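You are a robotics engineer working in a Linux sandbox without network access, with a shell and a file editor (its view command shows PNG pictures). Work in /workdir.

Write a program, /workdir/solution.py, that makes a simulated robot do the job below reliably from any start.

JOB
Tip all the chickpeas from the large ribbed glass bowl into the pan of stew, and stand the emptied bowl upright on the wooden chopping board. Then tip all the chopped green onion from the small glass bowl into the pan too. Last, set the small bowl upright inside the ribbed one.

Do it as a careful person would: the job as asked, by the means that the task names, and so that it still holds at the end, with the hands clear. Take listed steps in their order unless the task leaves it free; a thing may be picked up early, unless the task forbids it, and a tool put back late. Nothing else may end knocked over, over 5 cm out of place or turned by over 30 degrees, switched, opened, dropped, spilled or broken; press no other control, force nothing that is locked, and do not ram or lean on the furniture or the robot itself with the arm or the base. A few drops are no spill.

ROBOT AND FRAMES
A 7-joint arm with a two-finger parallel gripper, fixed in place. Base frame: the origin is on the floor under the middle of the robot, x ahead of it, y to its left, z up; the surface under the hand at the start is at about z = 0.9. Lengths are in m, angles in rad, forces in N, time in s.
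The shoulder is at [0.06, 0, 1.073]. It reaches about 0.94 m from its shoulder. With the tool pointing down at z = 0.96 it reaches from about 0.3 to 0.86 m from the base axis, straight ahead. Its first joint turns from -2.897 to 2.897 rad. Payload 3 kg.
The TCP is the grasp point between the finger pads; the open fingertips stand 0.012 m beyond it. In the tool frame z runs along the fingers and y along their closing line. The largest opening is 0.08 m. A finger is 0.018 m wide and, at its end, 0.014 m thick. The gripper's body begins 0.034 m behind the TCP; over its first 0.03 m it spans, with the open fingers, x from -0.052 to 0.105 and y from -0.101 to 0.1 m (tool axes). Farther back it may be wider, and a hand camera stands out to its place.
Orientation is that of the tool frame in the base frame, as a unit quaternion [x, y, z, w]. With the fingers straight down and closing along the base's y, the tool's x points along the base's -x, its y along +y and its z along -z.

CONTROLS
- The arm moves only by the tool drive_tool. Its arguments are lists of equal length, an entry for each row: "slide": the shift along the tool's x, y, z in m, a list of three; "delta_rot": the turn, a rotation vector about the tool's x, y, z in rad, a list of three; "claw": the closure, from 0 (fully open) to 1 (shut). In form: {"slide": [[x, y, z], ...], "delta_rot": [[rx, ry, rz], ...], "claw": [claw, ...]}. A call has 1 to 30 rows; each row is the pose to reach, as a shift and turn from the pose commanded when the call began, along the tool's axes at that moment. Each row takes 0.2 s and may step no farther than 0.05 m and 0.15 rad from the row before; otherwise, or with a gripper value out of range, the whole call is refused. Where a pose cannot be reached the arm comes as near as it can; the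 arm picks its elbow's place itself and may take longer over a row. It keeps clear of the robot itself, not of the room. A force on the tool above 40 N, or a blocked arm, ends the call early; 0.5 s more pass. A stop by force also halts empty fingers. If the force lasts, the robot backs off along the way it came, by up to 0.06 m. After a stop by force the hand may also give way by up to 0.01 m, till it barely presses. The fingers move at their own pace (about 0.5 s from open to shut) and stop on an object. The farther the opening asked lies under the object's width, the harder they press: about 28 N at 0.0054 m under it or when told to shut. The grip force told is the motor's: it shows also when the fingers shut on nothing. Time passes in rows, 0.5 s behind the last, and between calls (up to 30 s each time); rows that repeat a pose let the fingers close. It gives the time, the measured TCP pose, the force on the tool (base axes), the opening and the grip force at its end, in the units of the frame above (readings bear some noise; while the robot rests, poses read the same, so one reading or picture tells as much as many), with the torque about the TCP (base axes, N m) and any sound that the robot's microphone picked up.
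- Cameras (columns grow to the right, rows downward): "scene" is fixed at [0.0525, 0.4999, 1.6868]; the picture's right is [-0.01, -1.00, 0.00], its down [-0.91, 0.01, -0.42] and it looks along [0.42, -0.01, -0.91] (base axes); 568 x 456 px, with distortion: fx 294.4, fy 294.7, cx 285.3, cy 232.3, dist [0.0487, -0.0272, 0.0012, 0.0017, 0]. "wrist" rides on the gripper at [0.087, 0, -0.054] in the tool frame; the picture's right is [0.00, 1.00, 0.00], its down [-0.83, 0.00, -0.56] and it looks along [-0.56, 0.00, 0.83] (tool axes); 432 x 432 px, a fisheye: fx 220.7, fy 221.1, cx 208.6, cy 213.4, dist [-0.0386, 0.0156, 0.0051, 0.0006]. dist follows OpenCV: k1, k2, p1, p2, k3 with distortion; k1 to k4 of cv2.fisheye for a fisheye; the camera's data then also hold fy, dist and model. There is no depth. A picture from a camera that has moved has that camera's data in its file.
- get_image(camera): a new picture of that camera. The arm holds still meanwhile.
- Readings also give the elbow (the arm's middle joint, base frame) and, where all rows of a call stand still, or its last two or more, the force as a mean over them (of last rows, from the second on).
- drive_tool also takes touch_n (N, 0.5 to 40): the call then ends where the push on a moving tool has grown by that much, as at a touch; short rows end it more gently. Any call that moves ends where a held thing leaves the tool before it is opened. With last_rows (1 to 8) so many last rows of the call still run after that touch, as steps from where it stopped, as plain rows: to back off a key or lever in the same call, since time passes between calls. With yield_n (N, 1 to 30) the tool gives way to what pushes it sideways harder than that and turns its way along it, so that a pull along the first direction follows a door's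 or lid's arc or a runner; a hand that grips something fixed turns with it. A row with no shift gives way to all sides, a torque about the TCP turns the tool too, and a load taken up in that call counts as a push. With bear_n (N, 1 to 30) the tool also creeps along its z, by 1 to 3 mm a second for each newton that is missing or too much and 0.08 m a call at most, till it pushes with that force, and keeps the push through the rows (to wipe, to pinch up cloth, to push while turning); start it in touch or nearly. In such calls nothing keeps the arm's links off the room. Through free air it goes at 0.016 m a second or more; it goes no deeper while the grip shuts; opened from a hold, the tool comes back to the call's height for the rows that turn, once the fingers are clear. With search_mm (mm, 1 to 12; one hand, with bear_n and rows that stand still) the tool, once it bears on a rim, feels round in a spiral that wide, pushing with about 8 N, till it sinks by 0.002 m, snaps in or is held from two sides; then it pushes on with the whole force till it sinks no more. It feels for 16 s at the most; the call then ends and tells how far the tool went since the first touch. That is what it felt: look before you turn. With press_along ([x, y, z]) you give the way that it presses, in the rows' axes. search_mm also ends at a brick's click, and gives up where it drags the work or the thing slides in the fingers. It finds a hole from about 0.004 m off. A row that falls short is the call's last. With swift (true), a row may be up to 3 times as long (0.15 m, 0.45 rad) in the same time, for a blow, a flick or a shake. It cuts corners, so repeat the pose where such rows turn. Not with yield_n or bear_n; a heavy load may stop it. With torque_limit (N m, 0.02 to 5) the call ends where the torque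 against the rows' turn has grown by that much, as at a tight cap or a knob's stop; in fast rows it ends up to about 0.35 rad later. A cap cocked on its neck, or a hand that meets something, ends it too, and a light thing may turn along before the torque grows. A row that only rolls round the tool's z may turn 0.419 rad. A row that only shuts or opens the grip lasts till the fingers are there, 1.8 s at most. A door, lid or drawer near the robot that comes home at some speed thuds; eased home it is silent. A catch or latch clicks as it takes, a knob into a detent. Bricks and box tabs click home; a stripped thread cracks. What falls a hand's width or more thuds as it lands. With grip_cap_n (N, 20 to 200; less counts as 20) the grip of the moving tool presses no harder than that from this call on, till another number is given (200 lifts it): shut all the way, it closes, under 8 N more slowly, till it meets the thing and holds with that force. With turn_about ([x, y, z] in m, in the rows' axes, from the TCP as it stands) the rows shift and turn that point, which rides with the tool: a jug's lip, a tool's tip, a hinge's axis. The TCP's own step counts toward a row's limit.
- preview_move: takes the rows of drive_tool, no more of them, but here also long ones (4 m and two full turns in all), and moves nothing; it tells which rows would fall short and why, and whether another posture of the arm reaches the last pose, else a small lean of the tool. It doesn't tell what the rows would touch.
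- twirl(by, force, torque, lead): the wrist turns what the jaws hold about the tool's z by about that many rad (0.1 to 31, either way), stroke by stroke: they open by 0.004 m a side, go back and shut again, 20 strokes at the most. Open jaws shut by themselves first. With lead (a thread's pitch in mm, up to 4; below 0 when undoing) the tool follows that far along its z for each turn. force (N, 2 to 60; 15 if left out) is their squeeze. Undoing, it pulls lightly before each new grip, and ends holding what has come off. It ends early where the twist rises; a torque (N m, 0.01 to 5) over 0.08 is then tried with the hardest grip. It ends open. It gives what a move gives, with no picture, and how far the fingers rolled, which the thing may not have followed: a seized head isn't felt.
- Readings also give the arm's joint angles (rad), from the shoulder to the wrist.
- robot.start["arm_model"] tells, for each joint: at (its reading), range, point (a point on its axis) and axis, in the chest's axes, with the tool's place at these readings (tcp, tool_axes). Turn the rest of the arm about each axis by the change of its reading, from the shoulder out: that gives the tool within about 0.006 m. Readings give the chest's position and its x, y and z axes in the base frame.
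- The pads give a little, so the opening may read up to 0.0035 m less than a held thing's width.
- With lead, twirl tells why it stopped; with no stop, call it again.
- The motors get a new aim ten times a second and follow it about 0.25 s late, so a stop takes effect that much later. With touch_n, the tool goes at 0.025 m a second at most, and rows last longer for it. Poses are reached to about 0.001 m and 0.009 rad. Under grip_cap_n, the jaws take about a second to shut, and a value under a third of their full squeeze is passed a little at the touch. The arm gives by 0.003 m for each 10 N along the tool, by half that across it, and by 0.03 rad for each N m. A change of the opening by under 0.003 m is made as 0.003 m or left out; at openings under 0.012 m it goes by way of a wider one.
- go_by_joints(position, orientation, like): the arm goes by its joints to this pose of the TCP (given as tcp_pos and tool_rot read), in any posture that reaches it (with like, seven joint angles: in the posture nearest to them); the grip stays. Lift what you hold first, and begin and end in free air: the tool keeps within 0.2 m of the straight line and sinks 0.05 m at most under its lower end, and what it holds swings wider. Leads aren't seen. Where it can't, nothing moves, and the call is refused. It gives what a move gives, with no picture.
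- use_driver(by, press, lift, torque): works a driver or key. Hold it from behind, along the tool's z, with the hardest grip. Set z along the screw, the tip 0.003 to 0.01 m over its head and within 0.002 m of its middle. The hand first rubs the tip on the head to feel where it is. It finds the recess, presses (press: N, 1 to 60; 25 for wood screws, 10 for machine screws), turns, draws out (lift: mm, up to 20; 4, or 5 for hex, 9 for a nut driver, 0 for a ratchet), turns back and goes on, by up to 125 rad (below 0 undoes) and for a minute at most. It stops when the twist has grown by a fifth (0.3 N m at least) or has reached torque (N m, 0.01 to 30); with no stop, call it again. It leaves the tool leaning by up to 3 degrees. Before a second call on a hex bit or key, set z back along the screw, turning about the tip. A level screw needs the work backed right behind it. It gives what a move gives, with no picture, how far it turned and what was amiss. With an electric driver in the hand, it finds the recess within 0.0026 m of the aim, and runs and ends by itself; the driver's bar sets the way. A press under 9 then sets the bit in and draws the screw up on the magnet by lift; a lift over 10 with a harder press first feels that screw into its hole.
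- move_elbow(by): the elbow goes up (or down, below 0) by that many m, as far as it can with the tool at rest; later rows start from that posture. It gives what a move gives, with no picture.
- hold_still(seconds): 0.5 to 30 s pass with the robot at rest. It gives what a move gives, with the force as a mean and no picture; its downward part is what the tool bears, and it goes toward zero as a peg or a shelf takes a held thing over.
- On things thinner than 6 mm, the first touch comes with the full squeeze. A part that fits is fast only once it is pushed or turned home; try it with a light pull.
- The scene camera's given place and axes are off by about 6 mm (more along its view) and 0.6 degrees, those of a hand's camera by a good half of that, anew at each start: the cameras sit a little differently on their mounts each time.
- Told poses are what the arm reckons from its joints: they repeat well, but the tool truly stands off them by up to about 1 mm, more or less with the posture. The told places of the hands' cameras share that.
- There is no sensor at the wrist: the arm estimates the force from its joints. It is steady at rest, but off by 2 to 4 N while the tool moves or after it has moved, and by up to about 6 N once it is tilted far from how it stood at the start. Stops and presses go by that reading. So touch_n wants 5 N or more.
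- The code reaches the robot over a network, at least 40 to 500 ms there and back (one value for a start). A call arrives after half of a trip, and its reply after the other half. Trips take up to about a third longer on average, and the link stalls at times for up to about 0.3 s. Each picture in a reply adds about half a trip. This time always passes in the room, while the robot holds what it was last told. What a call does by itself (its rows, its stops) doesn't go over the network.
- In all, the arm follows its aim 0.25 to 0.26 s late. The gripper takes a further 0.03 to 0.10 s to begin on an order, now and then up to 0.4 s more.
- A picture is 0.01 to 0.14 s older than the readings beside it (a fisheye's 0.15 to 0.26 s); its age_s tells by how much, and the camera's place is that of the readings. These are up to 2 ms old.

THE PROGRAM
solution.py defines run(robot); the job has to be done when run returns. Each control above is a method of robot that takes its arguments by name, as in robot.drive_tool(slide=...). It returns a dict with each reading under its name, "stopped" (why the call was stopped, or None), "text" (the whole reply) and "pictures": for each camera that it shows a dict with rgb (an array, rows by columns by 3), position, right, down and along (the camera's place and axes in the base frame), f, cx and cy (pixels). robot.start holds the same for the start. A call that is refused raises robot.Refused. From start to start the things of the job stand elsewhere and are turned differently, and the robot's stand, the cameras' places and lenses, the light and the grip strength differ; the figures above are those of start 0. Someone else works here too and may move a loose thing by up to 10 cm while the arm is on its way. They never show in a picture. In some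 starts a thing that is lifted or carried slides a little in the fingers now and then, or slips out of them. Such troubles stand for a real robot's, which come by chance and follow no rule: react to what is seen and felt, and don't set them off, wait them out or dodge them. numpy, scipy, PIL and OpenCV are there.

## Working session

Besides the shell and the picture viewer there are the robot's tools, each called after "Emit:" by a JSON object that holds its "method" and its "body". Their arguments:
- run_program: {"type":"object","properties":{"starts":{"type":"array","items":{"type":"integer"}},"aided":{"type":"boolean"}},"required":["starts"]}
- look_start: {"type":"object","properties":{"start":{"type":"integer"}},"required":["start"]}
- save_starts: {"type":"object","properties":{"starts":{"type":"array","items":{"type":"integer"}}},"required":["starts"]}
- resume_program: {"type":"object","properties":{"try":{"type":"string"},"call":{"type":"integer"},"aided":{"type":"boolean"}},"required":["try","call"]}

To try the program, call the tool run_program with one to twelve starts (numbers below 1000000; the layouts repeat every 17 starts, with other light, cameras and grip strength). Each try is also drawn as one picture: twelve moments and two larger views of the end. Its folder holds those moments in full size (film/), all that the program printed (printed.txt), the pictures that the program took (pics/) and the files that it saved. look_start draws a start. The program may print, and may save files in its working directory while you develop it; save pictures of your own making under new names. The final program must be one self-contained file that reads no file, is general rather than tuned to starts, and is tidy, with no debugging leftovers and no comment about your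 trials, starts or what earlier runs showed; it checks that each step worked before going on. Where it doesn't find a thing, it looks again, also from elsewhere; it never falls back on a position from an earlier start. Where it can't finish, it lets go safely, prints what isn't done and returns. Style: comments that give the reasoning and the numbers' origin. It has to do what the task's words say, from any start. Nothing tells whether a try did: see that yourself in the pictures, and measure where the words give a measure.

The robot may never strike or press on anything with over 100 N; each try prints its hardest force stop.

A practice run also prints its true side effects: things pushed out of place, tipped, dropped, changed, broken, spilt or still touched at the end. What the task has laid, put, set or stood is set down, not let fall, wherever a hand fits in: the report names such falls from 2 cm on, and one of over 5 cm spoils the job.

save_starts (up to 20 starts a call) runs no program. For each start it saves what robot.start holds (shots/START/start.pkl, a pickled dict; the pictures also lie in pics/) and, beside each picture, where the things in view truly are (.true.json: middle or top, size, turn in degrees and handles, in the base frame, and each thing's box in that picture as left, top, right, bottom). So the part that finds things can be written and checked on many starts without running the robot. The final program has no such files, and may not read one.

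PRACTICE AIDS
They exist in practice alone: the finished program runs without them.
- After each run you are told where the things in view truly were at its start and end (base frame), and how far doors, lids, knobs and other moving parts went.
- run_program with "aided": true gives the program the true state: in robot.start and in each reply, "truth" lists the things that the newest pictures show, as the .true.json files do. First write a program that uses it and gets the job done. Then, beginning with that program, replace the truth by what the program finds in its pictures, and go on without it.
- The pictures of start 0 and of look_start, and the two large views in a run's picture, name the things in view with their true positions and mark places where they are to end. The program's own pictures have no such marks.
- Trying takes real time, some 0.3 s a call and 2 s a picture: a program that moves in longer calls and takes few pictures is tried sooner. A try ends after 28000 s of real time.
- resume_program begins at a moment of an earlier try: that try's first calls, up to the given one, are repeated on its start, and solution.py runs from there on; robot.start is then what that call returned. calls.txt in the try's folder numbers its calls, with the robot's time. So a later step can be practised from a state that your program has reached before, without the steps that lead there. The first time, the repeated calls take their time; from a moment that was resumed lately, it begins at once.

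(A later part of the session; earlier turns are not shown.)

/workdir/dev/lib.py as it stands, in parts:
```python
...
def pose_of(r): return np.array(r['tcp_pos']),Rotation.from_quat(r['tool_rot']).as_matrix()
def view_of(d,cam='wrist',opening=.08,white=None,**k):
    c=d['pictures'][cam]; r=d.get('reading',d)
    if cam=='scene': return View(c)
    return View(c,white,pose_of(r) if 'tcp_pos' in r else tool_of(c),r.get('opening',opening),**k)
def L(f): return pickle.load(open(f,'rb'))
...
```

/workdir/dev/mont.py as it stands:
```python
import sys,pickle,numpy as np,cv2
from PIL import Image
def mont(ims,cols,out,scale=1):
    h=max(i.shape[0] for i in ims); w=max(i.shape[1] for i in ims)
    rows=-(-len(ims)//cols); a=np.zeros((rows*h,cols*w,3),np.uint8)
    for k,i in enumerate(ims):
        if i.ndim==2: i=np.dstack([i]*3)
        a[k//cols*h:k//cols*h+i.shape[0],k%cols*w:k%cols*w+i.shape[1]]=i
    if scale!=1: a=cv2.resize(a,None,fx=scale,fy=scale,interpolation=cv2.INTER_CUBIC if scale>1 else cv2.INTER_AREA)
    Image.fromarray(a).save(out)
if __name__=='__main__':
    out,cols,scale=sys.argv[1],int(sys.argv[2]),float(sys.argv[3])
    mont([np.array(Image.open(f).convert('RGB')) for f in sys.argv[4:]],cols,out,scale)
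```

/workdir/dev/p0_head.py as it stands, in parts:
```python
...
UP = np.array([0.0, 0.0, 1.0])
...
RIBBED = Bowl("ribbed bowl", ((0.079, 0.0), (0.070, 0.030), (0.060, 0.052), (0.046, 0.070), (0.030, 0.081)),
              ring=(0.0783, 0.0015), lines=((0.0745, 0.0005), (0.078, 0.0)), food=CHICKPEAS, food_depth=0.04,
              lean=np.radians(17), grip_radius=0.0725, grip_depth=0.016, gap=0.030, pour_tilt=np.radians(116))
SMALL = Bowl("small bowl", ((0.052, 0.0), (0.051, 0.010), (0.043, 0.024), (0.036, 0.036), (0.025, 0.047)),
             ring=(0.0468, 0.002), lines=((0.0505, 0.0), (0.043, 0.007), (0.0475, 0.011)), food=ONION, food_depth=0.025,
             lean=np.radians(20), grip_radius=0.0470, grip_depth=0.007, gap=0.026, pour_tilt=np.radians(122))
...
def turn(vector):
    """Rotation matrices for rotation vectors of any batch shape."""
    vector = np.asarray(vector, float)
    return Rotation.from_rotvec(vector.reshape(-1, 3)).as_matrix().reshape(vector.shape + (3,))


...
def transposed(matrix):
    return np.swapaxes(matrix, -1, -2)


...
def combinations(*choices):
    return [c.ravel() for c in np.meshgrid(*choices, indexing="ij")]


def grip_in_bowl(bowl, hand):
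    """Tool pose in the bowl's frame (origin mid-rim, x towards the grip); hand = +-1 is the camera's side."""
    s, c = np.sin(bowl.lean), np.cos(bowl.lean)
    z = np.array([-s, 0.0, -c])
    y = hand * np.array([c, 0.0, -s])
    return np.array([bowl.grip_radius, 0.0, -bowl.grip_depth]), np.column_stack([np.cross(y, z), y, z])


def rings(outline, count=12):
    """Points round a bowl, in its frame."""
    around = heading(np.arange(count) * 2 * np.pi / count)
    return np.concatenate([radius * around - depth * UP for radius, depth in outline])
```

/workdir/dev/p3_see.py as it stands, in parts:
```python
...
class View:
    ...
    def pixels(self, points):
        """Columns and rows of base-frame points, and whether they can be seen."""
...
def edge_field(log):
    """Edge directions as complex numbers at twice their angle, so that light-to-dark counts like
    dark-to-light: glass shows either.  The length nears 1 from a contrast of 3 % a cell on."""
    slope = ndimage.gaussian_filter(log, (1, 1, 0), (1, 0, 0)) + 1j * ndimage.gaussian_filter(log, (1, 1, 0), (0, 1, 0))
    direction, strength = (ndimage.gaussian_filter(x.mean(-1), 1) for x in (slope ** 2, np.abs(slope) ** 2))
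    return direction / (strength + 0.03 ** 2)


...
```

```bash
cd /workdir; cat dev/p4_job.py dev/spy.py
```

```text
# ---------------------------------------------------------------- the job

TRIES = 8              # of each step, with new grips and second pours counted in
SHUT_EMPTY = 0.0018    # either bowl's wall keeps the jaws 0.003 m or more apart
SHUT_ON_MORE = 0.009   # wider than either wall: food or leaves are pinched too
SEARCH_REACH = 0.13    # a thing may be moved by 0.1 m
NEST_TILT = np.radians(13)  # held level, the small bowl would bring the hand 9 mm into the ribbed rim


class Cook:
    """The steps of the job, and what has been seen of the room.  A step that meets trouble raises it,
    and is taken up again from what is then in the fingers and in view."""

    def __init__(self, robot):
        self.robot, self.arm = robot, Arm(robot)
        pictures = robot.start["pictures"]
        self.overviews = [View(pictures["scene"]), View(pictures["wrist"], tool_pose=self.arm.pose)]
        self.white, self.shift = None, np.zeros(3)
        self.surveyed = False
        self.board = self.herbs = self.handles = self.pan = None
        self.blocked = np.zeros(GRID_XY.shape[:2], bool)  # where a bowl would not go down
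        self.guesses, self.places = {}, {}
        self.hold = None
        self.tipped = {RIBBED: None, SMALL: None}  # the view that followed each bowl's pour
        self.pours, self.new_grips = {RIBBED: 0, SMALL: 0}, {RIBBED: 0, SMALL: 0}

    # Looking

    def look(self):
        """A picture from the hand at rest: it is up to 0.26 s older than the pose that comes with it."""
        self.arm.wait(0.5)
        self.check_fingers()
        picture = self.robot.get_image(camera="wrist")["pictures"]["wrist"]
        view = View(picture, self.white, self.arm.pose, self.arm.reading["opening"], self.shift)
        if self.hold:
            self.follow_slide(view)
            view.covered = view.outline_of(self.hold.in_tool(self.hold.bowl.outline, 24))
        return view

    def search(self, glimpse, enough, what):
        """A view from high up that shows a thing well: from where it was glimpsed, else from all round."""
        hints = sorted((glimpse(view) for view in self.overviews[-4:]), key=lambda hint: -hint[1])
        hints = [azimuth_of(place) for place, quality in hints if quality > 0.1]
        round_about = [azimuth_of(self.arm.pose[0]), 0.0, 0.8, 1.6, -0.8, -1.6]
        tried = []
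        while hints or round_about:
            azimuth = float(np.clip((hints or round_about).pop(0), -1.6, 1.6))  # beyond stands the camera pole
            if any(abs(azimuth - other) < 0.15 for other in tried):
                continue
            tried.append(azimuth)
            if not self.arm.go_to_survey(azimuth):
                continue
            self.white = None
            view = self.look()
            self.white = view.white
            self.overviews.append(view)
            place, quality = glimpse(view)
            if quality > enough:
                return view, place
            if quality > 0.1:
                hints.insert(0, azimuth_of(place))
        raise Trouble(f"the {what} is not to be seen")

    def survey(self):
        view, self.pan = self.search(glimpse_pan, 0.7, "pan")
        direction = handle_direction(view, self.pan)
        view, _ = self.search(glimpse_board, 0.8, "chopping board")
        self.board = board_cells(view)
        self.herbs = ndimage.binary_closing(view.shows(level_grid(0.94), HERBS), np.ones((3, 3))) & self.board
        if direction is None:  # then it may point anywhere but over the board, where it would have shown
            self.handles = disc(self.pan, 0.40) & ~self.board & ~disc(self.pan, PAN_RADIUS)
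        else:
            self.handles = np.any([disc(self.pan + out * heading(direction), 0.025) for out in np.arange(0.15, 0.38, 0.01)], 0)
        self.helper = disc(self.pan, 0.22) if direction is None else disc(self.pan - 0.17 * heading(direction), 0.05)
        for bowl in (RIBBED, SMALL):
            self.guesses[bowl] = bowl_guesses(view, bowl, self.board)
            self.places.setdefault(bowl, self.guesses[bowl][0])
        self.surveyed = True

    def room(self, *ignored):
        top = np.full(GRID_XY.shape[:2], COUNTER_Z + 0.01, np.float32)
        top[self.board] = BOARD_Z + 0.005
        top[self.herbs] = HERBS_Z
        top[self.helper] = PAN_RIM_Z + 0.01
        top[disc(self.pan, PAN_RADIUS)] = PAN_RIM_Z
        top[self.handles] = HANDLE_Z
        for bowl, place in self.places.items():
            if bowl not in ignored and not (self.hold and self.hold.bowl is bowl):
                top[disc(place, bowl.radius)] = place[2]
        top[disc((0, 0), 0.2)] = 0.8  # the robot's own stand
        return Room(top, self.board | disc(self.pan, 0.19))

    def sight(self, bowl, guess, turned_from=None):
        """A view from straight above the bowl's rim with its ring, or None if no rim is near the guess.
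        From there a rim scores about 0.8, and 0.45 or more from the side."""
        for _ in range(3):
            self.move(plan_look(self.arm, self.room(), guess, self.hold and self.hold.load, turned_from))
            view = self.look()
            ring = find_ring(view, guess, *bowl.ring, SEARCH_REACH)
            if distance(ring.centre, guess) < 0.03 and ring.score > 0.55:
                return view, ring
            if ring.score < 0.4:
                return None
            guess = ring.centre
        return None

    def locate(self, bowl):
        for guess in [self.places[bowl]] + self.guesses[bowl]:
            sighting = self.sight(bowl, guess)
            if sighting:
                self.places[bowl] = sighting[1].centre
                return sighting
        raise Trouble(f"the {bowl.name} is not to be seen upright on the board")

    def measure(self, bowl):
        """The rim's centre to about 2 mm.  The camera's mount may be off by 10 mm; a second view with
        the tool turned shows that error from the other side."""
        first = self.locate(bowl)
        second = self.sight(bowl, first[1].centre, turned_from=first[0].tool_pose[1])
        if not second or distance(first[1].centre, second[1].centre) > 0.03:
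            raise Trouble(f"the {bowl.name} does not stay in one place")
        error, self.places[bowl] = mount_error([first, second])
        self.shift = self.shift + error
        return self.places[bowl]

    # Holding

    def move(self, path, *pace, **options):
        arrived = self.arm.go(path, *pace, **options)
        self.check_fingers()
        if not arrived:
            raise Trouble(f"the arm did not arrive ({self.arm.reading['stopped'] or 'out of reach'})")

    def check_fingers(self):
        if self.hold and self.arm.reading["opening"] < SHUT_EMPTY:
            bowl, self.hold = self.hold.bowl, None
            raise Trouble(f"the {bowl.name} slipped out of the fingers")

    def follow_slide(self, view):
        slide, match = seen_slide(view, self.hold)
        if match > 0.35:
            self.hold.slide += slide - self.hold.bias

    def take(self, bowl):
        centre = self.measure(bowl)
        hold, grasp = plan_grasp(self.arm, self.room(bowl), bowl, centre, self.pan)
        self.arm.claw = claw_for(bowl.gap)
        self.move(sweep(self.arm.pose, backed_off(grasp, STAND_OFF)))
        # The fingers clear the wall by 10 mm a side, so the bowl must still be where it was measured.
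        offsets = level_square(np.zeros(3), 0.02, 0.002).reshape(-1, 3)
        offset, match = fit_lines(self.look(), bowl, centre, np.eye(3), offsets)
        if match < 0.38 or np.linalg.norm(offset) > 0.009:
            raise Trouble(f"the {bowl.name} has been moved")
        if not self.arm.go_straight(grasp, 0.005, touch_n=8):
            self.arm.go_straight(backed_off(self.arm.pose, STAND_OFF))
            raise Trouble(f"something is in the fingers' way at the {bowl.name}")
        self.arm.set_opening(0)
        hold.bias, match = seen_slide(self.look(), hold)
        if not SHUT_EMPTY < self.arm.reading["opening"] < SHUT_ON_MORE or match < 0.3 or abs(hold.bias) > 0.009:
            self.release(bowl)
            raise Trouble(f"the fingers missed the {bowl.name}'s wall")
        self.hold = hold
        self.move(straight(self.arm.pose, raised(grasp, LIFT)), 0.015)

    def release(self, bowl):
        self.hold = None
        self.arm.set_opening(bowl.gap)
        self.arm.go_straight(backed_off(self.arm.pose, 0.12))

    def insist_on_firm_hold(self):
        """A bowl that has slid by a third of the pinched depth could fall in the pour: grip it anew."""
        bowl = self.hold.bowl
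        if self.hold.slide > (bowl.grip_depth + 0.012) / 3 and self.new_grips[bowl] < 3:
            self.new_grips[bowl] += 1
            self.put_down()
            raise Trouble(f"the {bowl.name} slides in the fingers")

    def lower(self, rim_centre, attitude):
        """Down till the bowl bears on something.  Tells whether that is at the height expected."""
        for touch in (5, 9):  # the force estimate drifts by up to 4 N, so the lighter touch may be false
            pose = self.hold.tool_pose(rim_centre, attitude)
            high = self.arm.pose[0][2] > pose[0][2] + 0.014
            if not high or self.arm.go_straight(raised(pose, 0.012), 0.005, touch_n=touch):
                self.arm.go_straight(raised(pose, -0.008), 0.0015, touch_n=touch)
            self.look()  # it may have slid on the way
            if self.hold.bowl_pose(*self.arm.pose)[0][2] < rim_centre[2] + 0.007:
                return True
        return False

    def put_down(self):
        """Stand the bowl on the board: where it came from, or as near as there is room all round."""
        bowl = self.hold.bowl
        other = SMALL if bowl is RIBBED else RIBBED
        bare = self.board & ~self.herbs & ~self.blocked & ~disc(self.places[other], other.radius)
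        free = GRID_XY[ndimage.distance_transform_edt(bare) * CELL > RIBBED.radius]
        if not len(free):
            raise Trouble("there is no room on the board")
        spot = at_height(free[np.argmin(distance(free, self.places[bowl][:2]))], BOARD_Z)
        carry, rim_centre, attitude = plan_set_down(self.arm, self.room(), self.hold, spot, about_z(SIDES))
        self.move(carry, 0.025, 0.08)
        self.places[bowl] = rim_centre
        if not self.lower(rim_centre, attitude):
            self.blocked |= disc(spot, 0.02)
            raise Trouble(f"something lies under the {bowl.name}")
        self.release(bowl)

    # The steps

    def pour(self, bowl):
        if not self.hold:
            self.take(bowl)
        self.look()
        self.insist_on_firm_hold()
        carry, tipping = plan_pour(self.arm, self.room(), self.hold, self.pan)
        self.move(carry, 0.025, 0.08)
        pan, share = find_stew(self.look())
        self.insist_on_firm_hold()
        if share < 0.12 or distance(pan, self.pan) > 0.03:  # this view places the pan to 15 mm
            self.put_down()
            raise Trouble("the pan has been moved")
        # Nothing leaves either bowl under 45 degrees; from there on slowly, so that it drops and doesn't fly.
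        whole = self.arm.go(tipping[1:5], 0.02, 0.07) and self.arm.go(tipping[5:], 0.01, 0.035)
        self.arm.wait(1.0)
        self.check_fingers()
        reached = np.argmin(np.linalg.norm(turn_vector(self.arm.pose[1].T @ tipping.R), axis=1))
        self.move(tipping[reached::-1])
        if not whole:
            raise Trouble(f"the {bowl.name} could not be tipped all the way")
        self.pours[bowl] += 1
        self.tipped[bowl] = self.look()

    def insist_on_empty(self, bowl, food_left):
        if food_left and self.pours[bowl] < 3:
            self.tipped[bowl] = None
            raise Trouble(f"food is left in the {bowl.name}")
        if food_left:
            print(f"Not done: something stays in the {bowl.name}, however it is tipped.")

    def empty_ribbed_bowl(self):
        if not self.tipped[RIBBED]:
            self.pour(RIBBED)
        if self.hold:
            self.put_down()
        view, ring = self.locate(RIBBED)
        self.insist_on_empty(RIBBED, chickpeas_left(view, ring.centre))

    def nest(self):
        # Tilted towards the bowl, the hand stays over the ribbed rim.  The foot's far edge lands first,
        # 21 mm from the middle, and the foot then settles within 4 mm of it.
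        attitudes = about_z(SIDES) @ turn([0, -NEST_TILT, 0])
        for _ in range(3):
            outer = self.places[RIBBED]
            feet = at_height(outer, NEST_Z) - 0.021 * heading(SIDES) + SMALL.outline[-1][0] * attitudes[..., 0]
            carry, rim_centre, attitude = plan_set_down(self.arm, self.room(RIBBED), self.hold, feet, attitudes)
            self.move(carry, 0.025, 0.08)
            view = self.look()
            ring = find_ring(view, outer, *RIBBED.ring, SEARCH_REACH)
            if ring.score > 0.5 and distance(ring.centre, outer) < 0.006:
                break
            self.places[RIBBED] = ring.centre if ring.score > 0.5 else self.locate(RIBBED)[1].centre
        else:
            raise Trouble("the ribbed bowl does not stay in one place")
        self.insist_on_empty(SMALL, onion_left(self.hold, self.tipped[SMALL], view))
        if not self.lower(rim_centre, attitude):
            raise Trouble("the small bowl does not go down into the ribbed one")
        # There is little room between the two walls, and the rim sinks off the fingers as they rise.
        self.hold = None
        self.arm.set_opening(0.013)
        self.move(straight(self.arm.pose, raised(self.arm.pose, 0.025)), 0.005)
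        self.move(straight(self.arm.pose, raised(self.arm.pose, 0.1)))

    def nested(self):
        """Whether the small rim shows as a level ring, at the right height, in the middle of the ribbed one."""
        view, outer = self.locate(RIBBED)
        inner = find_ring(view, at_height(outer.centre, NEST_Z + SMALL.height), *SMALL.ring, 0.02)
        return inner.score > 0.5

    def empty_and_nest_small_bowl(self):
        if not self.tipped[SMALL]:
            self.pour(SMALL)
        if not self.hold:
            if self.nested():
                return
            self.take(SMALL)
        self.nest()
        if not self.nested():
            raise Trouble("the small bowl is not upright in the ribbed one")

    def back_away(self):
        """Up to carrying height, with the bowl if one is held."""
        if self.hold and self.arm.reading["opening"] < SHUT_EMPTY:
            self.hold = None
        rim_z = self.hold.bowl_pose(*self.arm.pose)[0][2] - self.hold.bowl.height if self.hold else self.arm.pose[0][2] - 0.1
        if rim_z < CARRY_Z - 0.01:
            self.arm.go_straight(raised(self.arm.pose, CARRY_Z - rim_z), 0.015)
        if not self.hold:
            self.arm.set_opening(0.08)

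    def attempt(self, step):
        for tries_left in reversed(range(TRIES)):
            try:
                if not self.surveyed:
                    self.survey()
                return step()
            except (Trouble, self.robot.Refused) as trouble:
                if not tries_left:
                    raise
                print(f"Trying again: {trouble}.")
                self.back_away()
                self.surveyed = bool(self.hold)  # with a free hand, look the room over anew

    def give_up(self):
        """Stand a held bowl on the board.  If even that fails, it is safer kept than dropped."""
        for _ in range(3):
            try:
                self.back_away()
                if self.hold:
                    self.put_down()
            except (Trouble, self.robot.Refused):
                continue
            return


def run(robot):
    cook = Cook(robot)
    steps = [(cook.empty_ribbed_bowl, "tipping the chickpeas into the pan and standing their bowl on the board"),
             (cook.empty_and_nest_small_bowl, "tipping the onion into the pan and setting its bowl in the ribbed one")]
    for done, (step, _) in enumerate(steps):
        try:
            cook.attempt(step)
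        except (Trouble, robot.Refused) as trouble:
            cook.give_up()
            print(f"Not done, as {trouble}: " + "; ".join(name for _, name in steps[done:]) + ".")
            break
    cook.arm.go_straight(raised(cook.arm.pose, 0.1))

import pickle as _pk
class Spy:
    """Development only: logs every call, and what truly moves."""
    def __init__(s,robot):
        s.r=robot; s.start=robot.start; s.Refused=robot.Refused; s.n=0; s.pos={}; s.inhand=None; s.last=robot.start; s.log=[]
        s.see(robot.start,'start')
    def see(s,r,name):
        if 'tcp_pos' in r: s.last=r
        l=s.last; p=np.array(l['tcp_pos']); R=Rotation.from_quat(l['tool_rot']).as_matrix()
        s.log.append((s.n,name,{k:v for k,v in r.items() if k!='pictures'}))
        for k in r:
            if 'sound' in k or 'heard' in k or 'out of reach' in k: print('  #',s.n,l['time_s'],k[:12],r[k],l['joint angles'] if 'reach' in k else '')
        if name=='preview_move' and 'would fall' in r['text']: print('  #',s.n,'PREVIEW',r['text'].split('(',1)[1][:70])
        if r.get('stopped') and 'as much as was asked' not in r['stopped']: print('  #',s.n,'STOP',r['stopped'][:150])
        if r.get('pictures') and name!='start':
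            d=dict(r); d['reading']={k:v for k,v in l.items() if k!='pictures'}; _pk.dump(d,open(f'img{s.n:03d}.pkl','wb'))
        held=l['finger_force']>10 and l['opening']>.001
        for x in r.get('truth',[]):
            if 'centre' not in x or 'moves' in x: continue
            c=np.array(x['centre']); nm=x['name']; loc=(c-p)@R
            if 'glass bowl' in nm and held and (np.linalg.norm(loc)<.1 or s.inhand and s.inhand[0]==nm) and not (s.inhand and s.inhand[0]!=nm):
                if s.inhand is None or np.linalg.norm(loc-s.inhand[1])>.0045:
                    if s.inhand: print('  #',s.n,l['time_s'],'SLID',nm[:6],np.round((loc-s.inhand[1])*1e3),'tilt',x['tilt'],'z',c[2],'open',l['opening'])
                    s.inhand=(nm,loc)
                s.pos.pop(nm,None); continue
            if nm in s.pos and np.linalg.norm(c-s.pos[nm])>.011:
                print('  #',s.n,l['time_s'],'MOVED',nm,np.round(c-s.pos[nm],3),'tilt',x.get('tilt'),'tcp dist %.2f'%np.linalg.norm(c-p))
                s.pos[nm]=c
            s.pos.setdefault(nm,c)
        if not held or l['opening']<.001: s.inhand=None
    def __getattr__(s,name):
        def f(**k):
            s.n+=1; r=getattr(s.r,name)(**k); s.see(r,name); return r
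        return f
_run=run
def run(robot):
    spy=Spy(robot)
    try: _run(spy)
    finally: _pk.dump(spy.log,open('log.pkl','wb'))
```

```bash
cd /workdir; cat dev/show.py dev/lib.py; cat runs/014_start25/printed.txt | head -40; sed -n 1,200p runs/014_start25/calls.txt | cut -c1-160 | sed -n 40,70p
```

```text
exec(open('dev/lib.py').read())
run,a,b=sys.argv[1],int(sys.argv[2]),int(sys.argv[3]); nm=sys.argv[4] if len(sys.argv)>4 else 'ribbed'
for n,name,r in L(f'runs/{run}/log.pkl'):
    if a<=n<=b and name not in('preview_move','get_image'):
        t=[x for x in r.get('truth',[]) if x['name']==nm+' glass bowl']
        print(n,name[:5],r.get('time_s'),r.get('tcp_pos'),r.get('opening'),r.get('finger_force'),r.get('force'),t and (t[0]['centre'],t[0]['tilt'],t[0]['foot_top_z'][0]),(r.get('stopped') or '')[:30])
import sys,pickle,json,time,glob,os
sys.path.insert(0,'dev')
for f in ('p0_head','p1_plan','p2_arm','p3_see','truthworld'): exec(open(f'dev/{f}.py').read())
from mont import mont
np.set_printoptions(precision=2,suppress=True,linewidth=170)
CC=np.array([[0,1,0],[-.83,0,-.56],[-.56,0,.83]]); CC=CC/np.linalg.norm(CC,axis=1)[:,None]
def tool_of(c):
    R=np.array([c['right'],c['down'],c['along']]).T@CC
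    return np.array(c['position'])-R@CAMERA_IN_TOOL,R
def pose_of(r): return np.array(r['tcp_pos']),Rotation.from_quat(r['tool_rot']).as_matrix()
def view_of(d,cam='wrist',opening=.08,white=None,**k):
    c=d['pictures'][cam]; r=d.get('reading',d)
    if cam=='scene': return View(c)
    return View(c,white,pose_of(r) if 'tcp_pos' in r else tool_of(c),r.get('opening',opening),**k)
def L(f): return pickle.load(open(f,'rb'))
def truth0(s): return world(sum([json.load(open(f'shots/{s}/pics/000_{c}.true.json'))['things'] for c in ('scene','wrist')],[]))
def shots():
    for s in sorted(int(x) for x in os.listdir('shots')): yield s,L(f'shots/{s}/start.pkl'),truth0(s)
def snaps(pat):
    for dd in sorted(glob.glob('runs/007*')+glob.glob('runs/011*')):
        s=int(dd.split('start')[1]); W0=truth0(s)
        for f in sorted(glob.glob(dd+'/snap*'+pat+'.pkl')):
            d=L(f); yield s,f,d,world(d['truth'],W0)
def hues(log): return log[..., 0] - log[..., 1], log[..., 1] - log[..., 2]
  # 31 55.0 SLID ribbed [ 0. -3.  4.] tilt 2 z 1.088 open 0.0053
  # 41 80.7 SLID ribbed [2. 0. 4.] tilt 5 z 1.079 open 0.005
Trying again: something lies under the ribbed bowl.
Trying again: something lies under the ribbed bowl.
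Trying again: something lies under the ribbed bowl.
Trying again: something lies under the ribbed bowl.
  # 78 144.9 SLID ribbed [-2.  0.  4.] tilt 5 z 1.077 open 0.0038
Trying again: something lies under the ribbed bowl.
Trying again: there is no safe way to look from above.
  # 99 183.2 out of reach row 4 (row 4: the arm is stretched; short by 0.036 m and 0.0 rad) [1.508, 0.846, -0.171, 0.494, 0.094, 1.51, 1.688]
Trying again: there is no safe way to set the small bowl down.
Trying again: there is no safe way to set the small bowl down.
Trying again: there is no safe way to set the small bowl down.
Trying again: there is no safe way to set the small bowl down.
Trying again: there is no safe way to set the small bowl down.
Trying again: there is no safe way to set the small bowl down.
Trying again: there is no safe way to set the small bowl down.
Not done, as there is no safe way to set the small bowl down: tipping the onion into the pan and setting its bowl in the ribbed one.
40 76.1 s preview_move
41 80.7 s drive_tool
42 86.9 s drive_tool
43 88.0 s hold_still
44 88.2 s get_image
45 90.3 s drive_tool
46 91.4 s hold_still
47 91.6 s get_image
48 94.3 s drive_tool
49 94.5 s preview_move
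50 96.3 s drive_tool
51 102.2 s drive_tool
52 103.8 s drive_tool
53 105.0 s hold_still
54 105.1 s get_image
55 107.0 s drive_tool
56 108.2 s hold_still
57 108.3 s get_image
58 111.1 s drive_tool
59 111.3 s preview_move
60 113.2 s drive_tool
61 119.0 s drive_tool
62 120.6 s drive_tool
63 121.7 s hold_still
64 121.8 s get_image
65 124.1 s drive_tool
66 125.3 s hold_still
67 125.4 s get_image
68 128.1 s drive_tool
69 128.3 s preview_move
70 130.2 s drive_tool
```

```bash
cd /workdir; cat runs/014_start7/printed.txt | head -40; cat runs/014_start7/calls.txt | cut -c1-200 | sed -n 25,50p; cat runs/014_start12/printed.txt | head -30
```

```text
Trying again: the controller broke the call off; the robot may have moved.
25 41.9 s hold_still
26 42.2 s get_image
27 42.9 s preview_move
28 49.7 s drive_tool
29 56.2 s drive_tool
30 57.5 s hold_still
31 57.8 s get_image
32 61.7 s drive_tool
33 70.8 s drive_tool
34 72.1 s hold_still
35 72.4 s get_image
36 73.2 s preview_move
37 78.9 s drive_tool
38 80.2 s hold_still
39 80.5 s get_image
40 84.1 s drive_tool
41 90.9 s drive_tool
42 93.8 s drive_tool
43 95.6 s hold_still
44 100.6 s drive_tool
45 101.9 s hold_still
46 102.2 s get_image
47 102.7 s preview_move
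48 108.6 s drive_tool
49 114.6 s drive_tool
50 117.8 s drive_tool
  # 28 40.8 SLID ribbed [-1.  3.  3.] tilt 3 z 1.095 open 0.0047
Trying again: the ribbed bowl slides in the fingers.
  # 64 103.4 SLID ribbed [1. 3. 4.] tilt 4 z 1.093 open 0.0047
  # 68 114.8 SLID ribbed [-0. -3. -5.] tilt 101 z 1.099 open 0.0035
```

```bash
cd /workdir; python dev/show.py 014_start25 18 60 ribbed; python dev/show.py 014_start7 28 50 ribbed
```

```text
18 hold_ 25.8 [0.1499, 0.558, 1.0734] 0.0299 0.1 [0.0, -0.9, -0.8] ([0.246, 0.532, 0.963], 0, 0.922) 
20 drive 30.8 [0.1742, 0.5509, 0.9873] 0.0299 0.1 [-0.4, 0.6, 0.5] ([0.246, 0.532, 0.963], 0, 0.922) 
21 drive 31.9 [0.1749, 0.5509, 0.988] 0.0053 29.7 [2.6, 0.0, 1.7] ([0.245, 0.532, 0.963], 0, 0.922) 
22 hold_ 33.0 [0.1749, 0.5509, 0.988] 0.0053 30.0 [2.5, -0.1, 1.7] ([0.245, 0.532, 0.963], 0, 0.922) 
24 drive 36.1 [0.1758, 0.5519, 1.1138] 0.0052 29.9 [-0.5, -1.2, -8.0] ([0.245, 0.533, 1.085], 3, 1.04) 
25 hold_ 37.3 [0.1758, 0.5519, 1.1135] 0.0053 29.8 [-0.5, -1.2, -8.0] ([0.245, 0.533, 1.085], 3, 1.04) 
28 drive 45.4 [0.4256, 0.5116, 1.1171] 0.0053 29.8 [-0.9, 0.4, -7.2] ([0.367, 0.473, 1.088], 3, 1.043) 
29 drive 52.2 [0.66, 0.3483, 1.1153] 0.0052 29.7 [-0.3, -0.8, -6.2] ([0.678, 0.417, 1.086], 2, 1.042) 
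30 drive 53.8 [0.666, 0.3485, 1.1186] 0.0053 29.9 [0.8, -0.2, -8.1] ([0.685, 0.417, 1.089], 2, 1.044) 
31 hold_ 55.0 [0.6658, 0.3487, 1.1184] 0.0053 30.1 [0.8, 0.2, -7.6] ([0.685, 0.417, 1.088], 2, 1.044) 
33 drive 58.5 [0.662, 0.3524, 1.1119] 0.0052 30.1 [-1.1, -1.7, -6.9] ([0.697, 0.393, 1.056], 43, 0.955) 
34 drive 65.1 [0.6075, 0.4453, 1.1357] 0.0052 30.3 [1.4, -1.8, -4.9] ([0.67, 0.439, 1.09], 99, 0.98) 
35 drive 67.8 [0.5892, 0.4798, 1.1531] 0.0052 30.4 [2.3, -3.5, -5.7] ([0.657, 0.463, 1.12], 116, 1.008) 
36 hold_ 69.4 [0.5892, 0.4797, 1.1529] 0.0052 29.9 [2.2, -3.4, -5.6] ([0.657, 0.463, 1.12], 116, 1.008) 
37 drive 74.3 [0.6643, 0.3488, 1.117] 0.0052 30.2 [-0.1, -0.9, -4.1] ([0.679, 0.418, 1.087], 5, 1.036) 
38 hold_ 75.4 [0.6646, 0.3483, 1.1169] 0.0052 29.8 [-0.8, -0.6, -4.1] ([0.679, 0.418, 1.088], 6, 1.037) 
41 drive 80.7 [0.2758, 0.4693, 1.1131] 0.005 30.1 [1.7, -0.3, -3.8] ([0.238, 0.531, 1.079], 5, 1.03) 
42 drive 86.9 [0.2768, 0.468, 0.9982] 0.005 30.2 [0.6, 0.1, -2.1] ([0.238, 0.53, 0.965], 5, 0.916) stopped in row 26: the force o
43 hold_ 88.0 [0.2768, 0.468, 0.9982] 0.005 30.0 [0.6, 0.3, -2.3] ([0.238, 0.53, 0.965], 5, 0.916) 
45 drive 90.3 [0.2767, 0.4677, 0.9972] 0.005 29.9 [-0.1, 0.2, -0.8] ([0.238, 0.53, 0.965], 4, 0.917) stopped in row 7: the force on
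46 hold_ 91.4 [0.2768, 0.4679, 0.9975] 0.005 30.2 [1.4, 0.6, 0.2] ([0.238, 0.53, 0.965], 4, 0.917) 
48 drive 94.3 [0.276, 0.4687, 1.1136] 0.005 29.7 [0.1, -0.6, -3.3] ([0.238, 0.53, 1.08], 5, 1.031) 
50 drive 96.3 [0.2018, 0.4787, 1.1152] 0.005 29.6 [1.8, 1.3, -2.9] ([0.149, 0.529, 1.082], 5, 1.032) 
51 drive 102.2 [0.2018, 0.479, 0.9984] 0.005 29.9 [-0.9, 0.3, -3.2] ([0.149, 0.529, 0.965], 5, 0.916) 
52 drive 103.8 [0.2016, 0.4786, 0.9978] 0.005 29.6 [-0.1, -0.3, -3.8] ([0.148, 0.528, 0.965], 4, 0.917) stopped in row 5: the force on
53 hold_ 105.0 [0.2018, 0.4785, 0.9979] 0.005 30.0 [0.0, -0.6, -3.8] ([0.148, 0.528, 0.965], 4, 0.917) 
55 drive 107.0 [0.2021, 0.4782, 0.9979] 0.005 30.4 [-0.3, -0.7, -1.1] ([0.149, 0.528, 0.965], 4, 0.917) stopped in row 6: the force on
56 hold_ 108.2 [0.2019, 0.4782, 0.9979] 0.005 29.8 [-0.2, -0.3, -1.6] ([0.149, 0.528, 0.965], 4, 0.917) 
58 drive 111.1 [0.2015, 0.4796, 1.115] 0.0046 29.8 [1.2, 0.2, -5.8] ([0.148, 0.53, 1.078], 6, 1.027) 
60 drive 113.2 [0.2467, 0.5566, 1.1158] 0.0046 30.6 [0.2, -0.7, -4.2] ([0.209, 0.62, 1.08], 5, 1.03) 
28 drive 49.7 [0.623, 0.0074, 1.1148] 0.0037 30.1 [-0.2, 0.7, -3.6] ([0.568, 0.053, 1.088], 2, 1.044) 
29 drive 56.2 [0.6327, -0.2509, 1.1136] 0.0037 29.9 [1.2, -1.3, -4.8] ([0.7, -0.23, 1.087], 2, 1.043) 
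30 hold_ 57.5 [0.6327, -0.2506, 1.1136] 0.0037 29.9 [-0.3, -1.4, -4.9] ([0.7, -0.231, 1.087], 1, 1.044) 
32 drive 61.7 [0.6359, -0.2487, 1.1106] 0.0037 30.1 [-0.8, -0.3, -4.2] ([0.688, -0.255, 1.056], 43, 0.952) 
34 drive 70.8 [0.7104, -0.1202, 1.1575] 0.0037 29.8 [-3.2, -0.9, -3.1] ([0.735, -0.175, 1.111], 100, 0.996) 
35 hold_ 72.1 [0.7104, -0.1202, 1.1577] 0.0037 30.3 [-3.4, -0.8, -3.0] ([0.735, -0.174, 1.111], 100, 0.996) 
38 drive 78.9 [0.6339, -0.2511, 1.1172] 0.0037 30.7 [0.7, 0.5, -1.7] ([0.701, -0.23, 1.091], 1, 1.048) 
39 hold_ 80.2 [0.634, -0.251, 1.1173] 0.0037 29.7 [0.9, 0.6, -1.9] ([0.701, -0.23, 1.091], 1, 1.048) 
41 drive 84.1 [0.6363, -0.2474, 1.1123] 0.0037 30.1 [-3.2, -0.9, 1.8] ([0.689, -0.253, 1.058], 42, 0.954) 
42 drive 90.9 [0.6897, -0.1538, 1.1356] 0.0037 30.2 [-3.3, -1.4, -2.7] ([0.715, -0.207, 1.088], 99, 0.973) 
43 drive 93.8 [0.7105, -0.1194, 1.1533] 0.0037 29.9 [-1.1, -0.6, -3.2] ([0.729, -0.184, 1.118], 116, 1.001) 
44 hold_ 95.6 [0.7104, -0.1197, 1.1534] 0.0037 30.4 [-1.4, -0.3, -3.3] ([0.729, -0.184, 1.118], 116, 1.001) 
45 drive 100.6 [0.6351, -0.2517, 1.1178] 0.0037 29.8 [1.6, 2.1, -2.3] ([0.702, -0.231, 1.091], 1, 1.048) 
46 hold_ 101.9 [0.6351, -0.2516, 1.1174] 0.0037 30.1 [1.1, 2.0, -2.2] ([0.702, -0.231, 1.09], 2, 1.047) 
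49 drive 108.6 [0.5359, 0.0871, 1.1178] 0.0037 29.6 [-1.2, 0.7, -1.0] ([0.498, 0.148, 1.092], 1, 1.051) 
50 drive 114.6 [0.5364, 0.0856, 1.001] 0.0037 29.8 [0.0, -0.3, -1.9] ([0.498, 0.146, 0.975], 1, 0.932) 
```

```bash
cd /workdir; cat > dev/t15.py <<'EOF'
exec(open('dev/lib.py').read())
np.set_printoptions(precision=1,suppress=True,linewidth=170)
def fit(view,bowl,hand,G):
    pinch,R0=grip_in_bowl(bowl,hand)
    pts=(rings(bowl.lines,48)-pinch)@R0
    Rt=turn(np.column_stack([G[:,1]*hand,G[:,2],0*G[:,0]]))
    loc=pts@transposed(Rt)+G[:,0,None,None]*UP
    p,R=view.tool_pose
    u,v,seen=view.pixels((p+loc@R.T).reshape(len(G),-1,48,3))
    along = np.roll(v + 1j * u, -1, -1) - np.roll(v + 1j * u, 1, -1)
    edges = ndimage.map_coordinates(edge_field(view.log), [v, u], order=1)
    match = (-(edges * np.exp(-2j * np.angle(along))).real * seen).sum((1, 2)) / np.maximum(seen.sum((1, 2)), 1)
    k=np.argmax(match)
    c=Rt[k]@((np.array([0,0,-bowl.height/2])-pinch)@R0)+G[k,0]*UP
    return G[k],match[k],c
G3=np.column_stack(combinations(np.arange(-10,26,1.5)/1000,np.radians(np.arange(-12,12.1,1.5)),np.radians(np.arange(-9,9.1,3))))
G2=np.column_stack(combinations(np.arange(-10,26,1)/1000,np.radians(np.arange(-12,12.1,1)),[0.]))
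G1=np.column_stack(combinations(np.arange(-10,26,1)/1000,[0.],[0.]))
for run in sys.argv[2:]:
  print(run)
  for f in sorted(glob.glob(f'runs/{run}/img*.pkl')):
    d=L(f); r=d['reading']
    if not(r['finger_force']>10 and r['opening']>.001): continue
    p,R=pose_of(r)
    for bowl,nm in((RIBBED,'ribbed'),(SMALL,'small')):
        if nm!=sys.argv[1]: continue
        t=[x for x in d['truth'] if x['name']==nm+' glass bowl']
        if not t: continue
        loc=(np.array(t[0]['centre'])-p)@R
        if np.linalg.norm(loc)>.1: continue
        hand=-np.sign(loc[1]); v=view_of(d)
        out=''
        for G in (G1,G2,G3):
            g,m,c=fit(v,bowl,hand,G); out+=' | %5.1f %5.1f %5.1f m%.2f e%s'%(g[0]*1e3,np.degrees(g[1]),np.degrees(g[2]),m,np.round((c-loc)*1e3).astype(int))
        print(f[-7:-4],'F%.0f'%r['finger_force'],'tilt',t[0]['tilt'],np.round(loc*1e3).astype(int),out)
EOF
python dev/t15.py ribbed 014_start25 014_start12 014_start19 014_start7 014_start14 014_start22
```

```text
014_start25
023 F30 tilt 0 [-1 62 46]  |   2.0   0.0   0.0 m0.80 e[1 0 1] |   2.0   0.0   0.0 m0.80 e[1 0 1] |   2.0   0.0   0.0 m0.80 e[1 0 1]
026 F30 tilt 3 [ 0 61 47]  |   4.0   0.0   0.0 m0.75 e[0 1 1] |   2.0  -1.0   0.0 m0.78 e[0 0 0] |   0.5  -1.5   0.0 m0.77 e[0 0 0]
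032 F30 tilt 2 [ 0 59 50]  |   7.0   0.0   0.0 m0.58 e[0 3 2] |   2.0  -2.0   0.0 m0.63 e[ 0  1 -1] |   3.5  -1.5   0.0 m0.62 e[0 2 0]
039 F30 tilt 5 [ 4 59 49]  |  -2.0   0.0   0.0 m0.38 e[-4  3 -6] |  -2.0  -1.0   0.0 m0.42 e[-4  2 -5] | -10.0   7.5  -9.0 m0.57 e[-10   8 -23]
044 F30 tilt 5 [ 3 60 53]  |   1.0   0.0   0.0 m0.50 e[-3  2 -8] |   0.0  -1.0   0.0 m0.54 e[-3  1 -7] |   8.0   0.0   6.0 m0.69 e[ 2  2 -1]
047 F30 tilt 4 [ 3 60 53]  |   1.0   0.0   0.0 m0.56 e[-3  2 -7] |   1.0   0.0   0.0 m0.56 e[-3  2 -7] |  11.0   1.5   6.0 m0.71 e[2 3 1]
054 F30 tilt 4 [ 3 60 53]  |   1.0   0.0   0.0 m0.64 e[-3  2 -7] |   0.0  -3.0   0.0 m0.67 e[-3  0 -5] |   5.0  -1.5   3.0 m0.72 e[ 0  1 -2]
057 F30 tilt 4 [ 2 60 53]  |   2.0   0.0   0.0 m0.62 e[-2  3 -6] |   0.0  -3.0   0.0 m0.66 e[-2  0 -5] |   5.0  -1.5   3.0 m0.72 e[ 1  1 -2]
064 F30 tilt 5 [ 2 59 56]  |   2.0   0.0   0.0 m0.51 e[ -2   3 -10] |   3.0   1.0   0.0 m0.54 e[ -2   3 -10] |   8.0  -1.5   6.0 m0.74 e[ 3  1 -2]
067 F30 tilt 5 [ 1 60 56]  |   2.0   0.0   0.0 m0.54 e[-1  2 -9] |   4.0   2.0   0.0 m0.56 e[-1  4 -9] |   9.5  -1.5   6.0 m0.74 e[4 1 0]
073 F30 tilt 6 [ 0 60 57]  |   4.0   0.0   0.0 m0.48 e[ 0  2 -8] |   1.0  -3.0   0.0 m0.50 e[ 0  0 -8] |   8.0  -1.5   6.0 m0.72 e[ 5  1 -3]
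077 F30 tilt 4 [ 0 60 57]  |   4.0   0.0   0.0 m0.56 e[ 0  2 -8] |   4.0  -2.0   0.0 m0.61 e[ 0  0 -6] |   9.5   0.0   6.0 m0.68 e[ 5  2 -3]
084 F30 tilt 4 [ 0 60 57]  |   9.0   0.0   0.0 m0.50 e[ 0  2 -3] |   5.0  -2.0   0.0 m0.59 e[ 0  1 -5] |   6.5  -1.5   3.0 m0.66 e[ 3  1 -4]
087 F30 tilt 3 [-1 60 56]  |   8.0   0.0   0.0 m0.58 e[ 1  2 -4] |   4.0  -2.0   0.0 m0.66 e[ 1  0 -6] |   5.0  -1.5   0.0 m0.66 e[ 1  1 -5]
094 F30 tilt 3 [-1 60 57]  |  11.0   0.0   0.0 m0.49 e[ 1  2 -2] |   5.0  -3.0   0.0 m0.58 e[ 1 -1 -5] |   8.0  -1.5   3.0 m0.73 e[ 4  1 -3]
014_start12
023 F21 tilt 1 [ -2 -61  46]  |   1.0   0.0   0.0 m0.74 e[ 2 -1  0] |   2.0   1.0   0.0 m0.81 e[ 2 -2  0] |  -1.0   3.0  -3.0 m0.81 e[ 0 -4 -5]
026 F21 tilt 4 [ -4 -59  48]  |   9.0   0.0   0.0 m0.63 e[ 4 -3  5] |   1.0  -2.0   0.0 m0.80 e[ 4 -2 -1] |   3.5  -1.5   3.0 m0.79 e[ 6 -2  1]
032 F21 tilt 1 [ -4 -60  47]  |   2.0   0.0   0.0 m0.80 e[ 4 -2  0] |   2.0   0.0   0.0 m0.80 e[ 4 -2  0] |   2.0   0.0   0.0 m0.80 e[ 4 -2  0]
059 F21 tilt 0 [ -2 -61  45]  |   2.0   0.0   0.0 m0.78 e[ 2 -1  2] |   2.0   1.0   0.0 m0.86 e[ 2 -2  0] |   2.0   1.5   0.0 m0.84 e[ 2 -2  0]
062 F21 tilt 4 [ -1 -58  48]  |   5.0   0.0   0.0 m0.72 e[ 1 -4  1] |   3.0  -1.0   0.0 m0.78 e[ 1 -3  0] |   2.0  -1.5   0.0 m0.79 e[ 1 -3  0]
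066 F20 tilt 4 [ -1 -58  49]  |   8.0   0.0   0.0 m0.65 e[ 1 -4  3] |   3.0  -2.0   0.0 m0.75 e[ 1 -3  1] |   5.0  -1.5   3.0 m0.76 e[ 4 -3  2]
073 F21 tilt 1 [ -2 -60  46]  |   3.0   0.0   0.0 m0.78 e[ 2 -2  2] |   4.0   1.0   0.0 m0.81 e[ 2 -2  2] |   3.5   1.5   0.0 m0.78 e[ 2 -3  0]
079 F21 tilt 1 [ -2 -60  46]  |   2.0   0.0   0.0 m0.79 e[ 2 -2  1] |   2.0   1.0   0.0 m0.84 e[ 2 -3  0] |   0.5   4.5  -3.0 m0.86 e[ 0 -5 -6]
125 F21 tilt 0 [ -1 -37  25]  |   5.0   0.0   0.0 m0.25 e[  1 -25  25] |   6.0  12.0   0.0 m0.61 e[  1 -33  12] |  11.0  12.0  -9.0 m0.72 e[ -5 -33  17]
014_start19
023 F19 tilt 0 [ -2 -61  45]  |   2.0   0.0   0.0 m0.65 e[ 2 -1  2] |   6.0   2.0   0.0 m0.79 e[ 2 -3  3] |   8.0   3.0   0.0 m0.76 e[ 2 -4  4]
026 F20 tilt 7 [ -4 -56  52]  |  18.0   0.0   0.0 m0.49 e[ 4 -6 10] |   5.0  -5.0   0.0 m0.71 e[ 4 -2  2] |   6.5  -4.5   0.0 m0.70 e[ 4 -3  3]
032 F20 tilt 3 [ -3 -59  49]  |   8.0   0.0   0.0 m0.76 e[ 3 -3  3] |   6.0  -1.0   0.0 m0.79 e[ 3 -2  3] |   8.0   0.0   0.0 m0.76 e[ 3 -3  3]
059 F20 tilt 0 [ -3 -61  45]  |   1.0   0.0   0.0 m0.66 e[ 3 -1  1] |   6.0   2.0   0.0 m0.79 e[ 3 -2  3] |   5.0   1.5   0.0 m0.75 e[ 3 -2  3]
062 F20 tilt 6 [ -2 -57  51]  |  10.0   0.0   0.0 m0.43 e[ 2 -6  4] |   5.0  -3.0   0.0 m0.57 e[ 2 -3  2] |   0.5   6.0  -6.0 m0.63 e[ -2 -10 -13]
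068 F20 tilt 2 [ -2 -60  46]  |   5.0   0.0   0.0 m0.69 e[ 2 -3  3] |   7.0   1.0   0.0 m0.74 e[ 2 -3  4] |   8.0   1.5   0.0 m0.72 e[ 2 -4  5]
095 F20 tilt 0 [ -1 -61  44]  |   2.0   0.0   0.0 m0.61 e[ 1 -1  2] |   7.0   3.0   0.0 m0.80 e[ 1 -3  4] |   8.0   3.0   0.0 m0.78 e[ 1 -3  5]
098 F20 tilt 7 [  0 -56  51]  |  14.0   0.0   0.0 m0.48 e[ 0 -6  7] |   8.0  -3.0   0.0 m0.64 e[ 0 -3  5] |   8.0  -3.0   0.0 m0.64 e[ 0 -3  5]
104 F20 tilt 2 [ -2 -59  47]  |   7.0   0.0   0.0 m0.72 e[ 2 -3  5] |   8.0   1.0   0.0 m0.75 e[ 2 -4  5] |   8.0   1.5   0.0 m0.73 e[ 2 -4  4]
131 F20 tilt 0 [ -2 -61  45]  |   4.0   0.0   0.0 m0.62 e[ 2 -1  4] |   8.0   3.0   0.0 m0.79 e[ 2 -4  4] |   8.0   3.0   0.0 m0.79 e[ 2 -4  4]
134 F20 tilt 7 [ -1 -56  52]  |  16.0   0.0   0.0 m0.51 e[ 1 -6  8] |   9.0  -3.0   0.0 m0.67 e[ 1 -4  5] |   9.5  -3.0   0.0 m0.67 e[ 1 -4  5]
139 F20 tilt 7 [ -1 -56  51]  |  16.0   0.0   0.0 m0.46 e[ 1 -7  9] |  10.0  -3.0   0.0 m0.62 e[ 1 -4  6] |   9.5  -3.0   0.0 m0.62 e[ 1 -4  6]
146 F20 tilt 1 [  0 -61  46]  |   5.0   0.0   0.0 m0.55 e[ 0 -2  4] |   8.0   2.0   0.0 m0.62 e[ 0 -3  5] |   3.5   9.0  -6.0 m0.64 e[-4 -8 -8]
153 F20 tilt 1 [ -1 -60  46]  |   5.0   0.0   0.0 m0.67 e[ 1 -2  4] |   7.0   2.0   0.0 m0.75 e[ 1 -4  3] |   0.5   7.5  -9.0 m0.76 e[ -5  -8 -10]
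199 F20 tilt 0 [ -1 -36  24]  |  23.0   0.0   0.0 m0.23 e[  1 -26  43] |   7.0  12.0   0.0 m0.59 e[  1 -34  13] |  11.0  12.0  -9.0 m0.61 e[ -5 -34  17]
014_start7
023 F30 tilt 0 [ 2 61 45]  |   1.0   0.0   0.0 m0.69 e[-2  1  1] |   5.0   2.0   0.0 m0.72 e[-2  3  2] |   3.5   1.5   0.0 m0.72 e[-2  2  1]
026 F30 tilt 2 [ 2 61 46]  |   1.0   0.0   0.0 m0.64 e[-2  1  0] |   6.0   2.0   0.0 m0.70 e[-2  3  3] |   5.0   1.5   0.0 m0.68 e[-2  2  2]
031 F30 tilt 1 [ 2 59 46]  |   3.0   0.0   0.0 m0.56 e[-2  3  2] |   8.0   2.0   0.0 m0.60 e[-2  4  4] |  -1.0  12.0  -9.0 m0.60 e[ -8  11 -17]
036 F30 tilt 100 [ 2 60 46]  |   2.0   0.0   0.0 m0.56 e[-2  2  1] |   6.0   2.0   0.0 m0.63 e[-2  3  2] |   6.5   1.5   0.0 m0.63 e[-2  3  3]
040 F30 tilt 1 [ 3 60 45]  |   3.0   0.0   0.0 m0.52 e[-3  3  2] |   8.0   2.0   0.0 m0.60 e[-3  4  5] |  -1.0  12.0  -9.0 m0.62 e[ -9  10 -16]
047 F30 tilt 2 [ 2 59 46]  |   3.0   0.0   0.0 m0.53 e[-2  3  1] |   8.0   2.0   0.0 m0.60 e[-2  4  4] |   6.5   1.5   0.0 m0.60 e[-2  4  3]
053 F30 tilt 1 [ 3 61 46]  |   2.0   0.0   0.0 m0.58 e[-3  1  1] |   4.0   1.0   0.0 m0.63 e[-3  2  2] |   8.0   3.0   3.0 m0.64 e[-1  3  4]
098 F30 tilt 0 [-1 38 25]  |   9.0   0.0   0.0 m0.14 e[ 1 24 28] |   6.0  12.0   0.0 m0.49 e[ 1 32 12] |   8.0  12.0  -9.0 m0.62 e[-5 32 13]
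014_start14
023 F25 tilt 0 [ 1 61 46]  |   6.0   0.0   0.0 m0.64 e[-1  1  5] |   6.0   0.0   0.0 m0.64 e[-1  1  5] |   6.5   0.0   0.0 m0.63 e[-1  1  5]
026 F25 tilt 2 [ 0 61 47]  |   9.0   0.0   0.0 m0.72 e[0 1 6] |   6.0  -1.0   0.0 m0.75 e[0 1 4] |   5.0  -1.5   0.0 m0.75 e[0 0 4]
030 F25 tilt 2 [ 0 60 48]  |   8.0   0.0   0.0 m0.55 e[0 2 5] |   4.0  -2.0   0.0 m0.60 e[0 1 3] |   6.5  -1.5   0.0 m0.60 e[0 1 5]
037 F25 tilt 1 [ 1 61 47]  |   6.0   0.0   0.0 m0.57 e[-1  1  4] |   5.0  -1.0   0.0 m0.61 e[-1  0  4] |   3.5  -1.5   0.0 m0.61 e[-1  0  3]
043 F25 tilt 1 [ 0 60 47]  |   6.0   0.0   0.0 m0.65 e[0 2 4] |   6.0   0.0   0.0 m0.65 e[0 2 4] |   6.5   0.0   0.0 m0.65 e[0 2 4]
089 F25 tilt 0 [ -1 -40  25]  | -10.0   0.0   0.0 m0.24 e[  1 -22   9] |  17.0  12.0   0.0 m0.54 e[  1 -30  22] |  17.0  12.0   0.0 m0.54 e[  1 -30  22]
014_start22
023 F40 tilt 0 [ -1 -61  45]  |   3.0   0.0   0.0 m0.80 e[ 1 -1  3] |   3.0   0.0   0.0 m0.80 e[ 1 -1  3] |   2.0   0.0   0.0 m0.78 e[ 1 -1  2]
026 F40 tilt 2 [ -1 -60  46]  |   3.0   0.0   0.0 m0.70 e[ 1 -3  2] |   3.0   0.0   0.0 m0.70 e[ 1 -3  2] |  -2.5   4.5  -6.0 m0.74 e[-3 -6 -9]
031 F40 tilt 1 [ -2 -60  46]  |   4.0   0.0   0.0 m0.71 e[ 2 -2  3] |   4.0   0.0   0.0 m0.71 e[ 2 -2  3] |   3.5   0.0   0.0 m0.71 e[ 2 -2  2]
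038 F40 tilt 1 [ -1 -60  46]  |   4.0   0.0   0.0 m0.69 e[ 1 -2  3] |   4.0   0.0   0.0 m0.69 e[ 1 -2  3] |   3.5   0.0   0.0 m0.69 e[ 1 -2  2]
045 F40 tilt 1 [ -1 -61  45]  |   2.0   0.0   0.0 m0.82 e[ 1 -2  1] |   2.0   0.0   0.0 m0.82 e[ 1 -2  1] |   2.0   0.0   0.0 m0.82 e[ 1 -2  1]
091 F40 tilt 0 [  0 -38  25]  |   6.0   0.0   0.0 m0.15 e[  0 -25  26] |   7.0  11.0   0.0 m0.56 e[  0 -32  14] |  14.0  12.0  -9.0 m0.61 e[ -6 -32  19]
```

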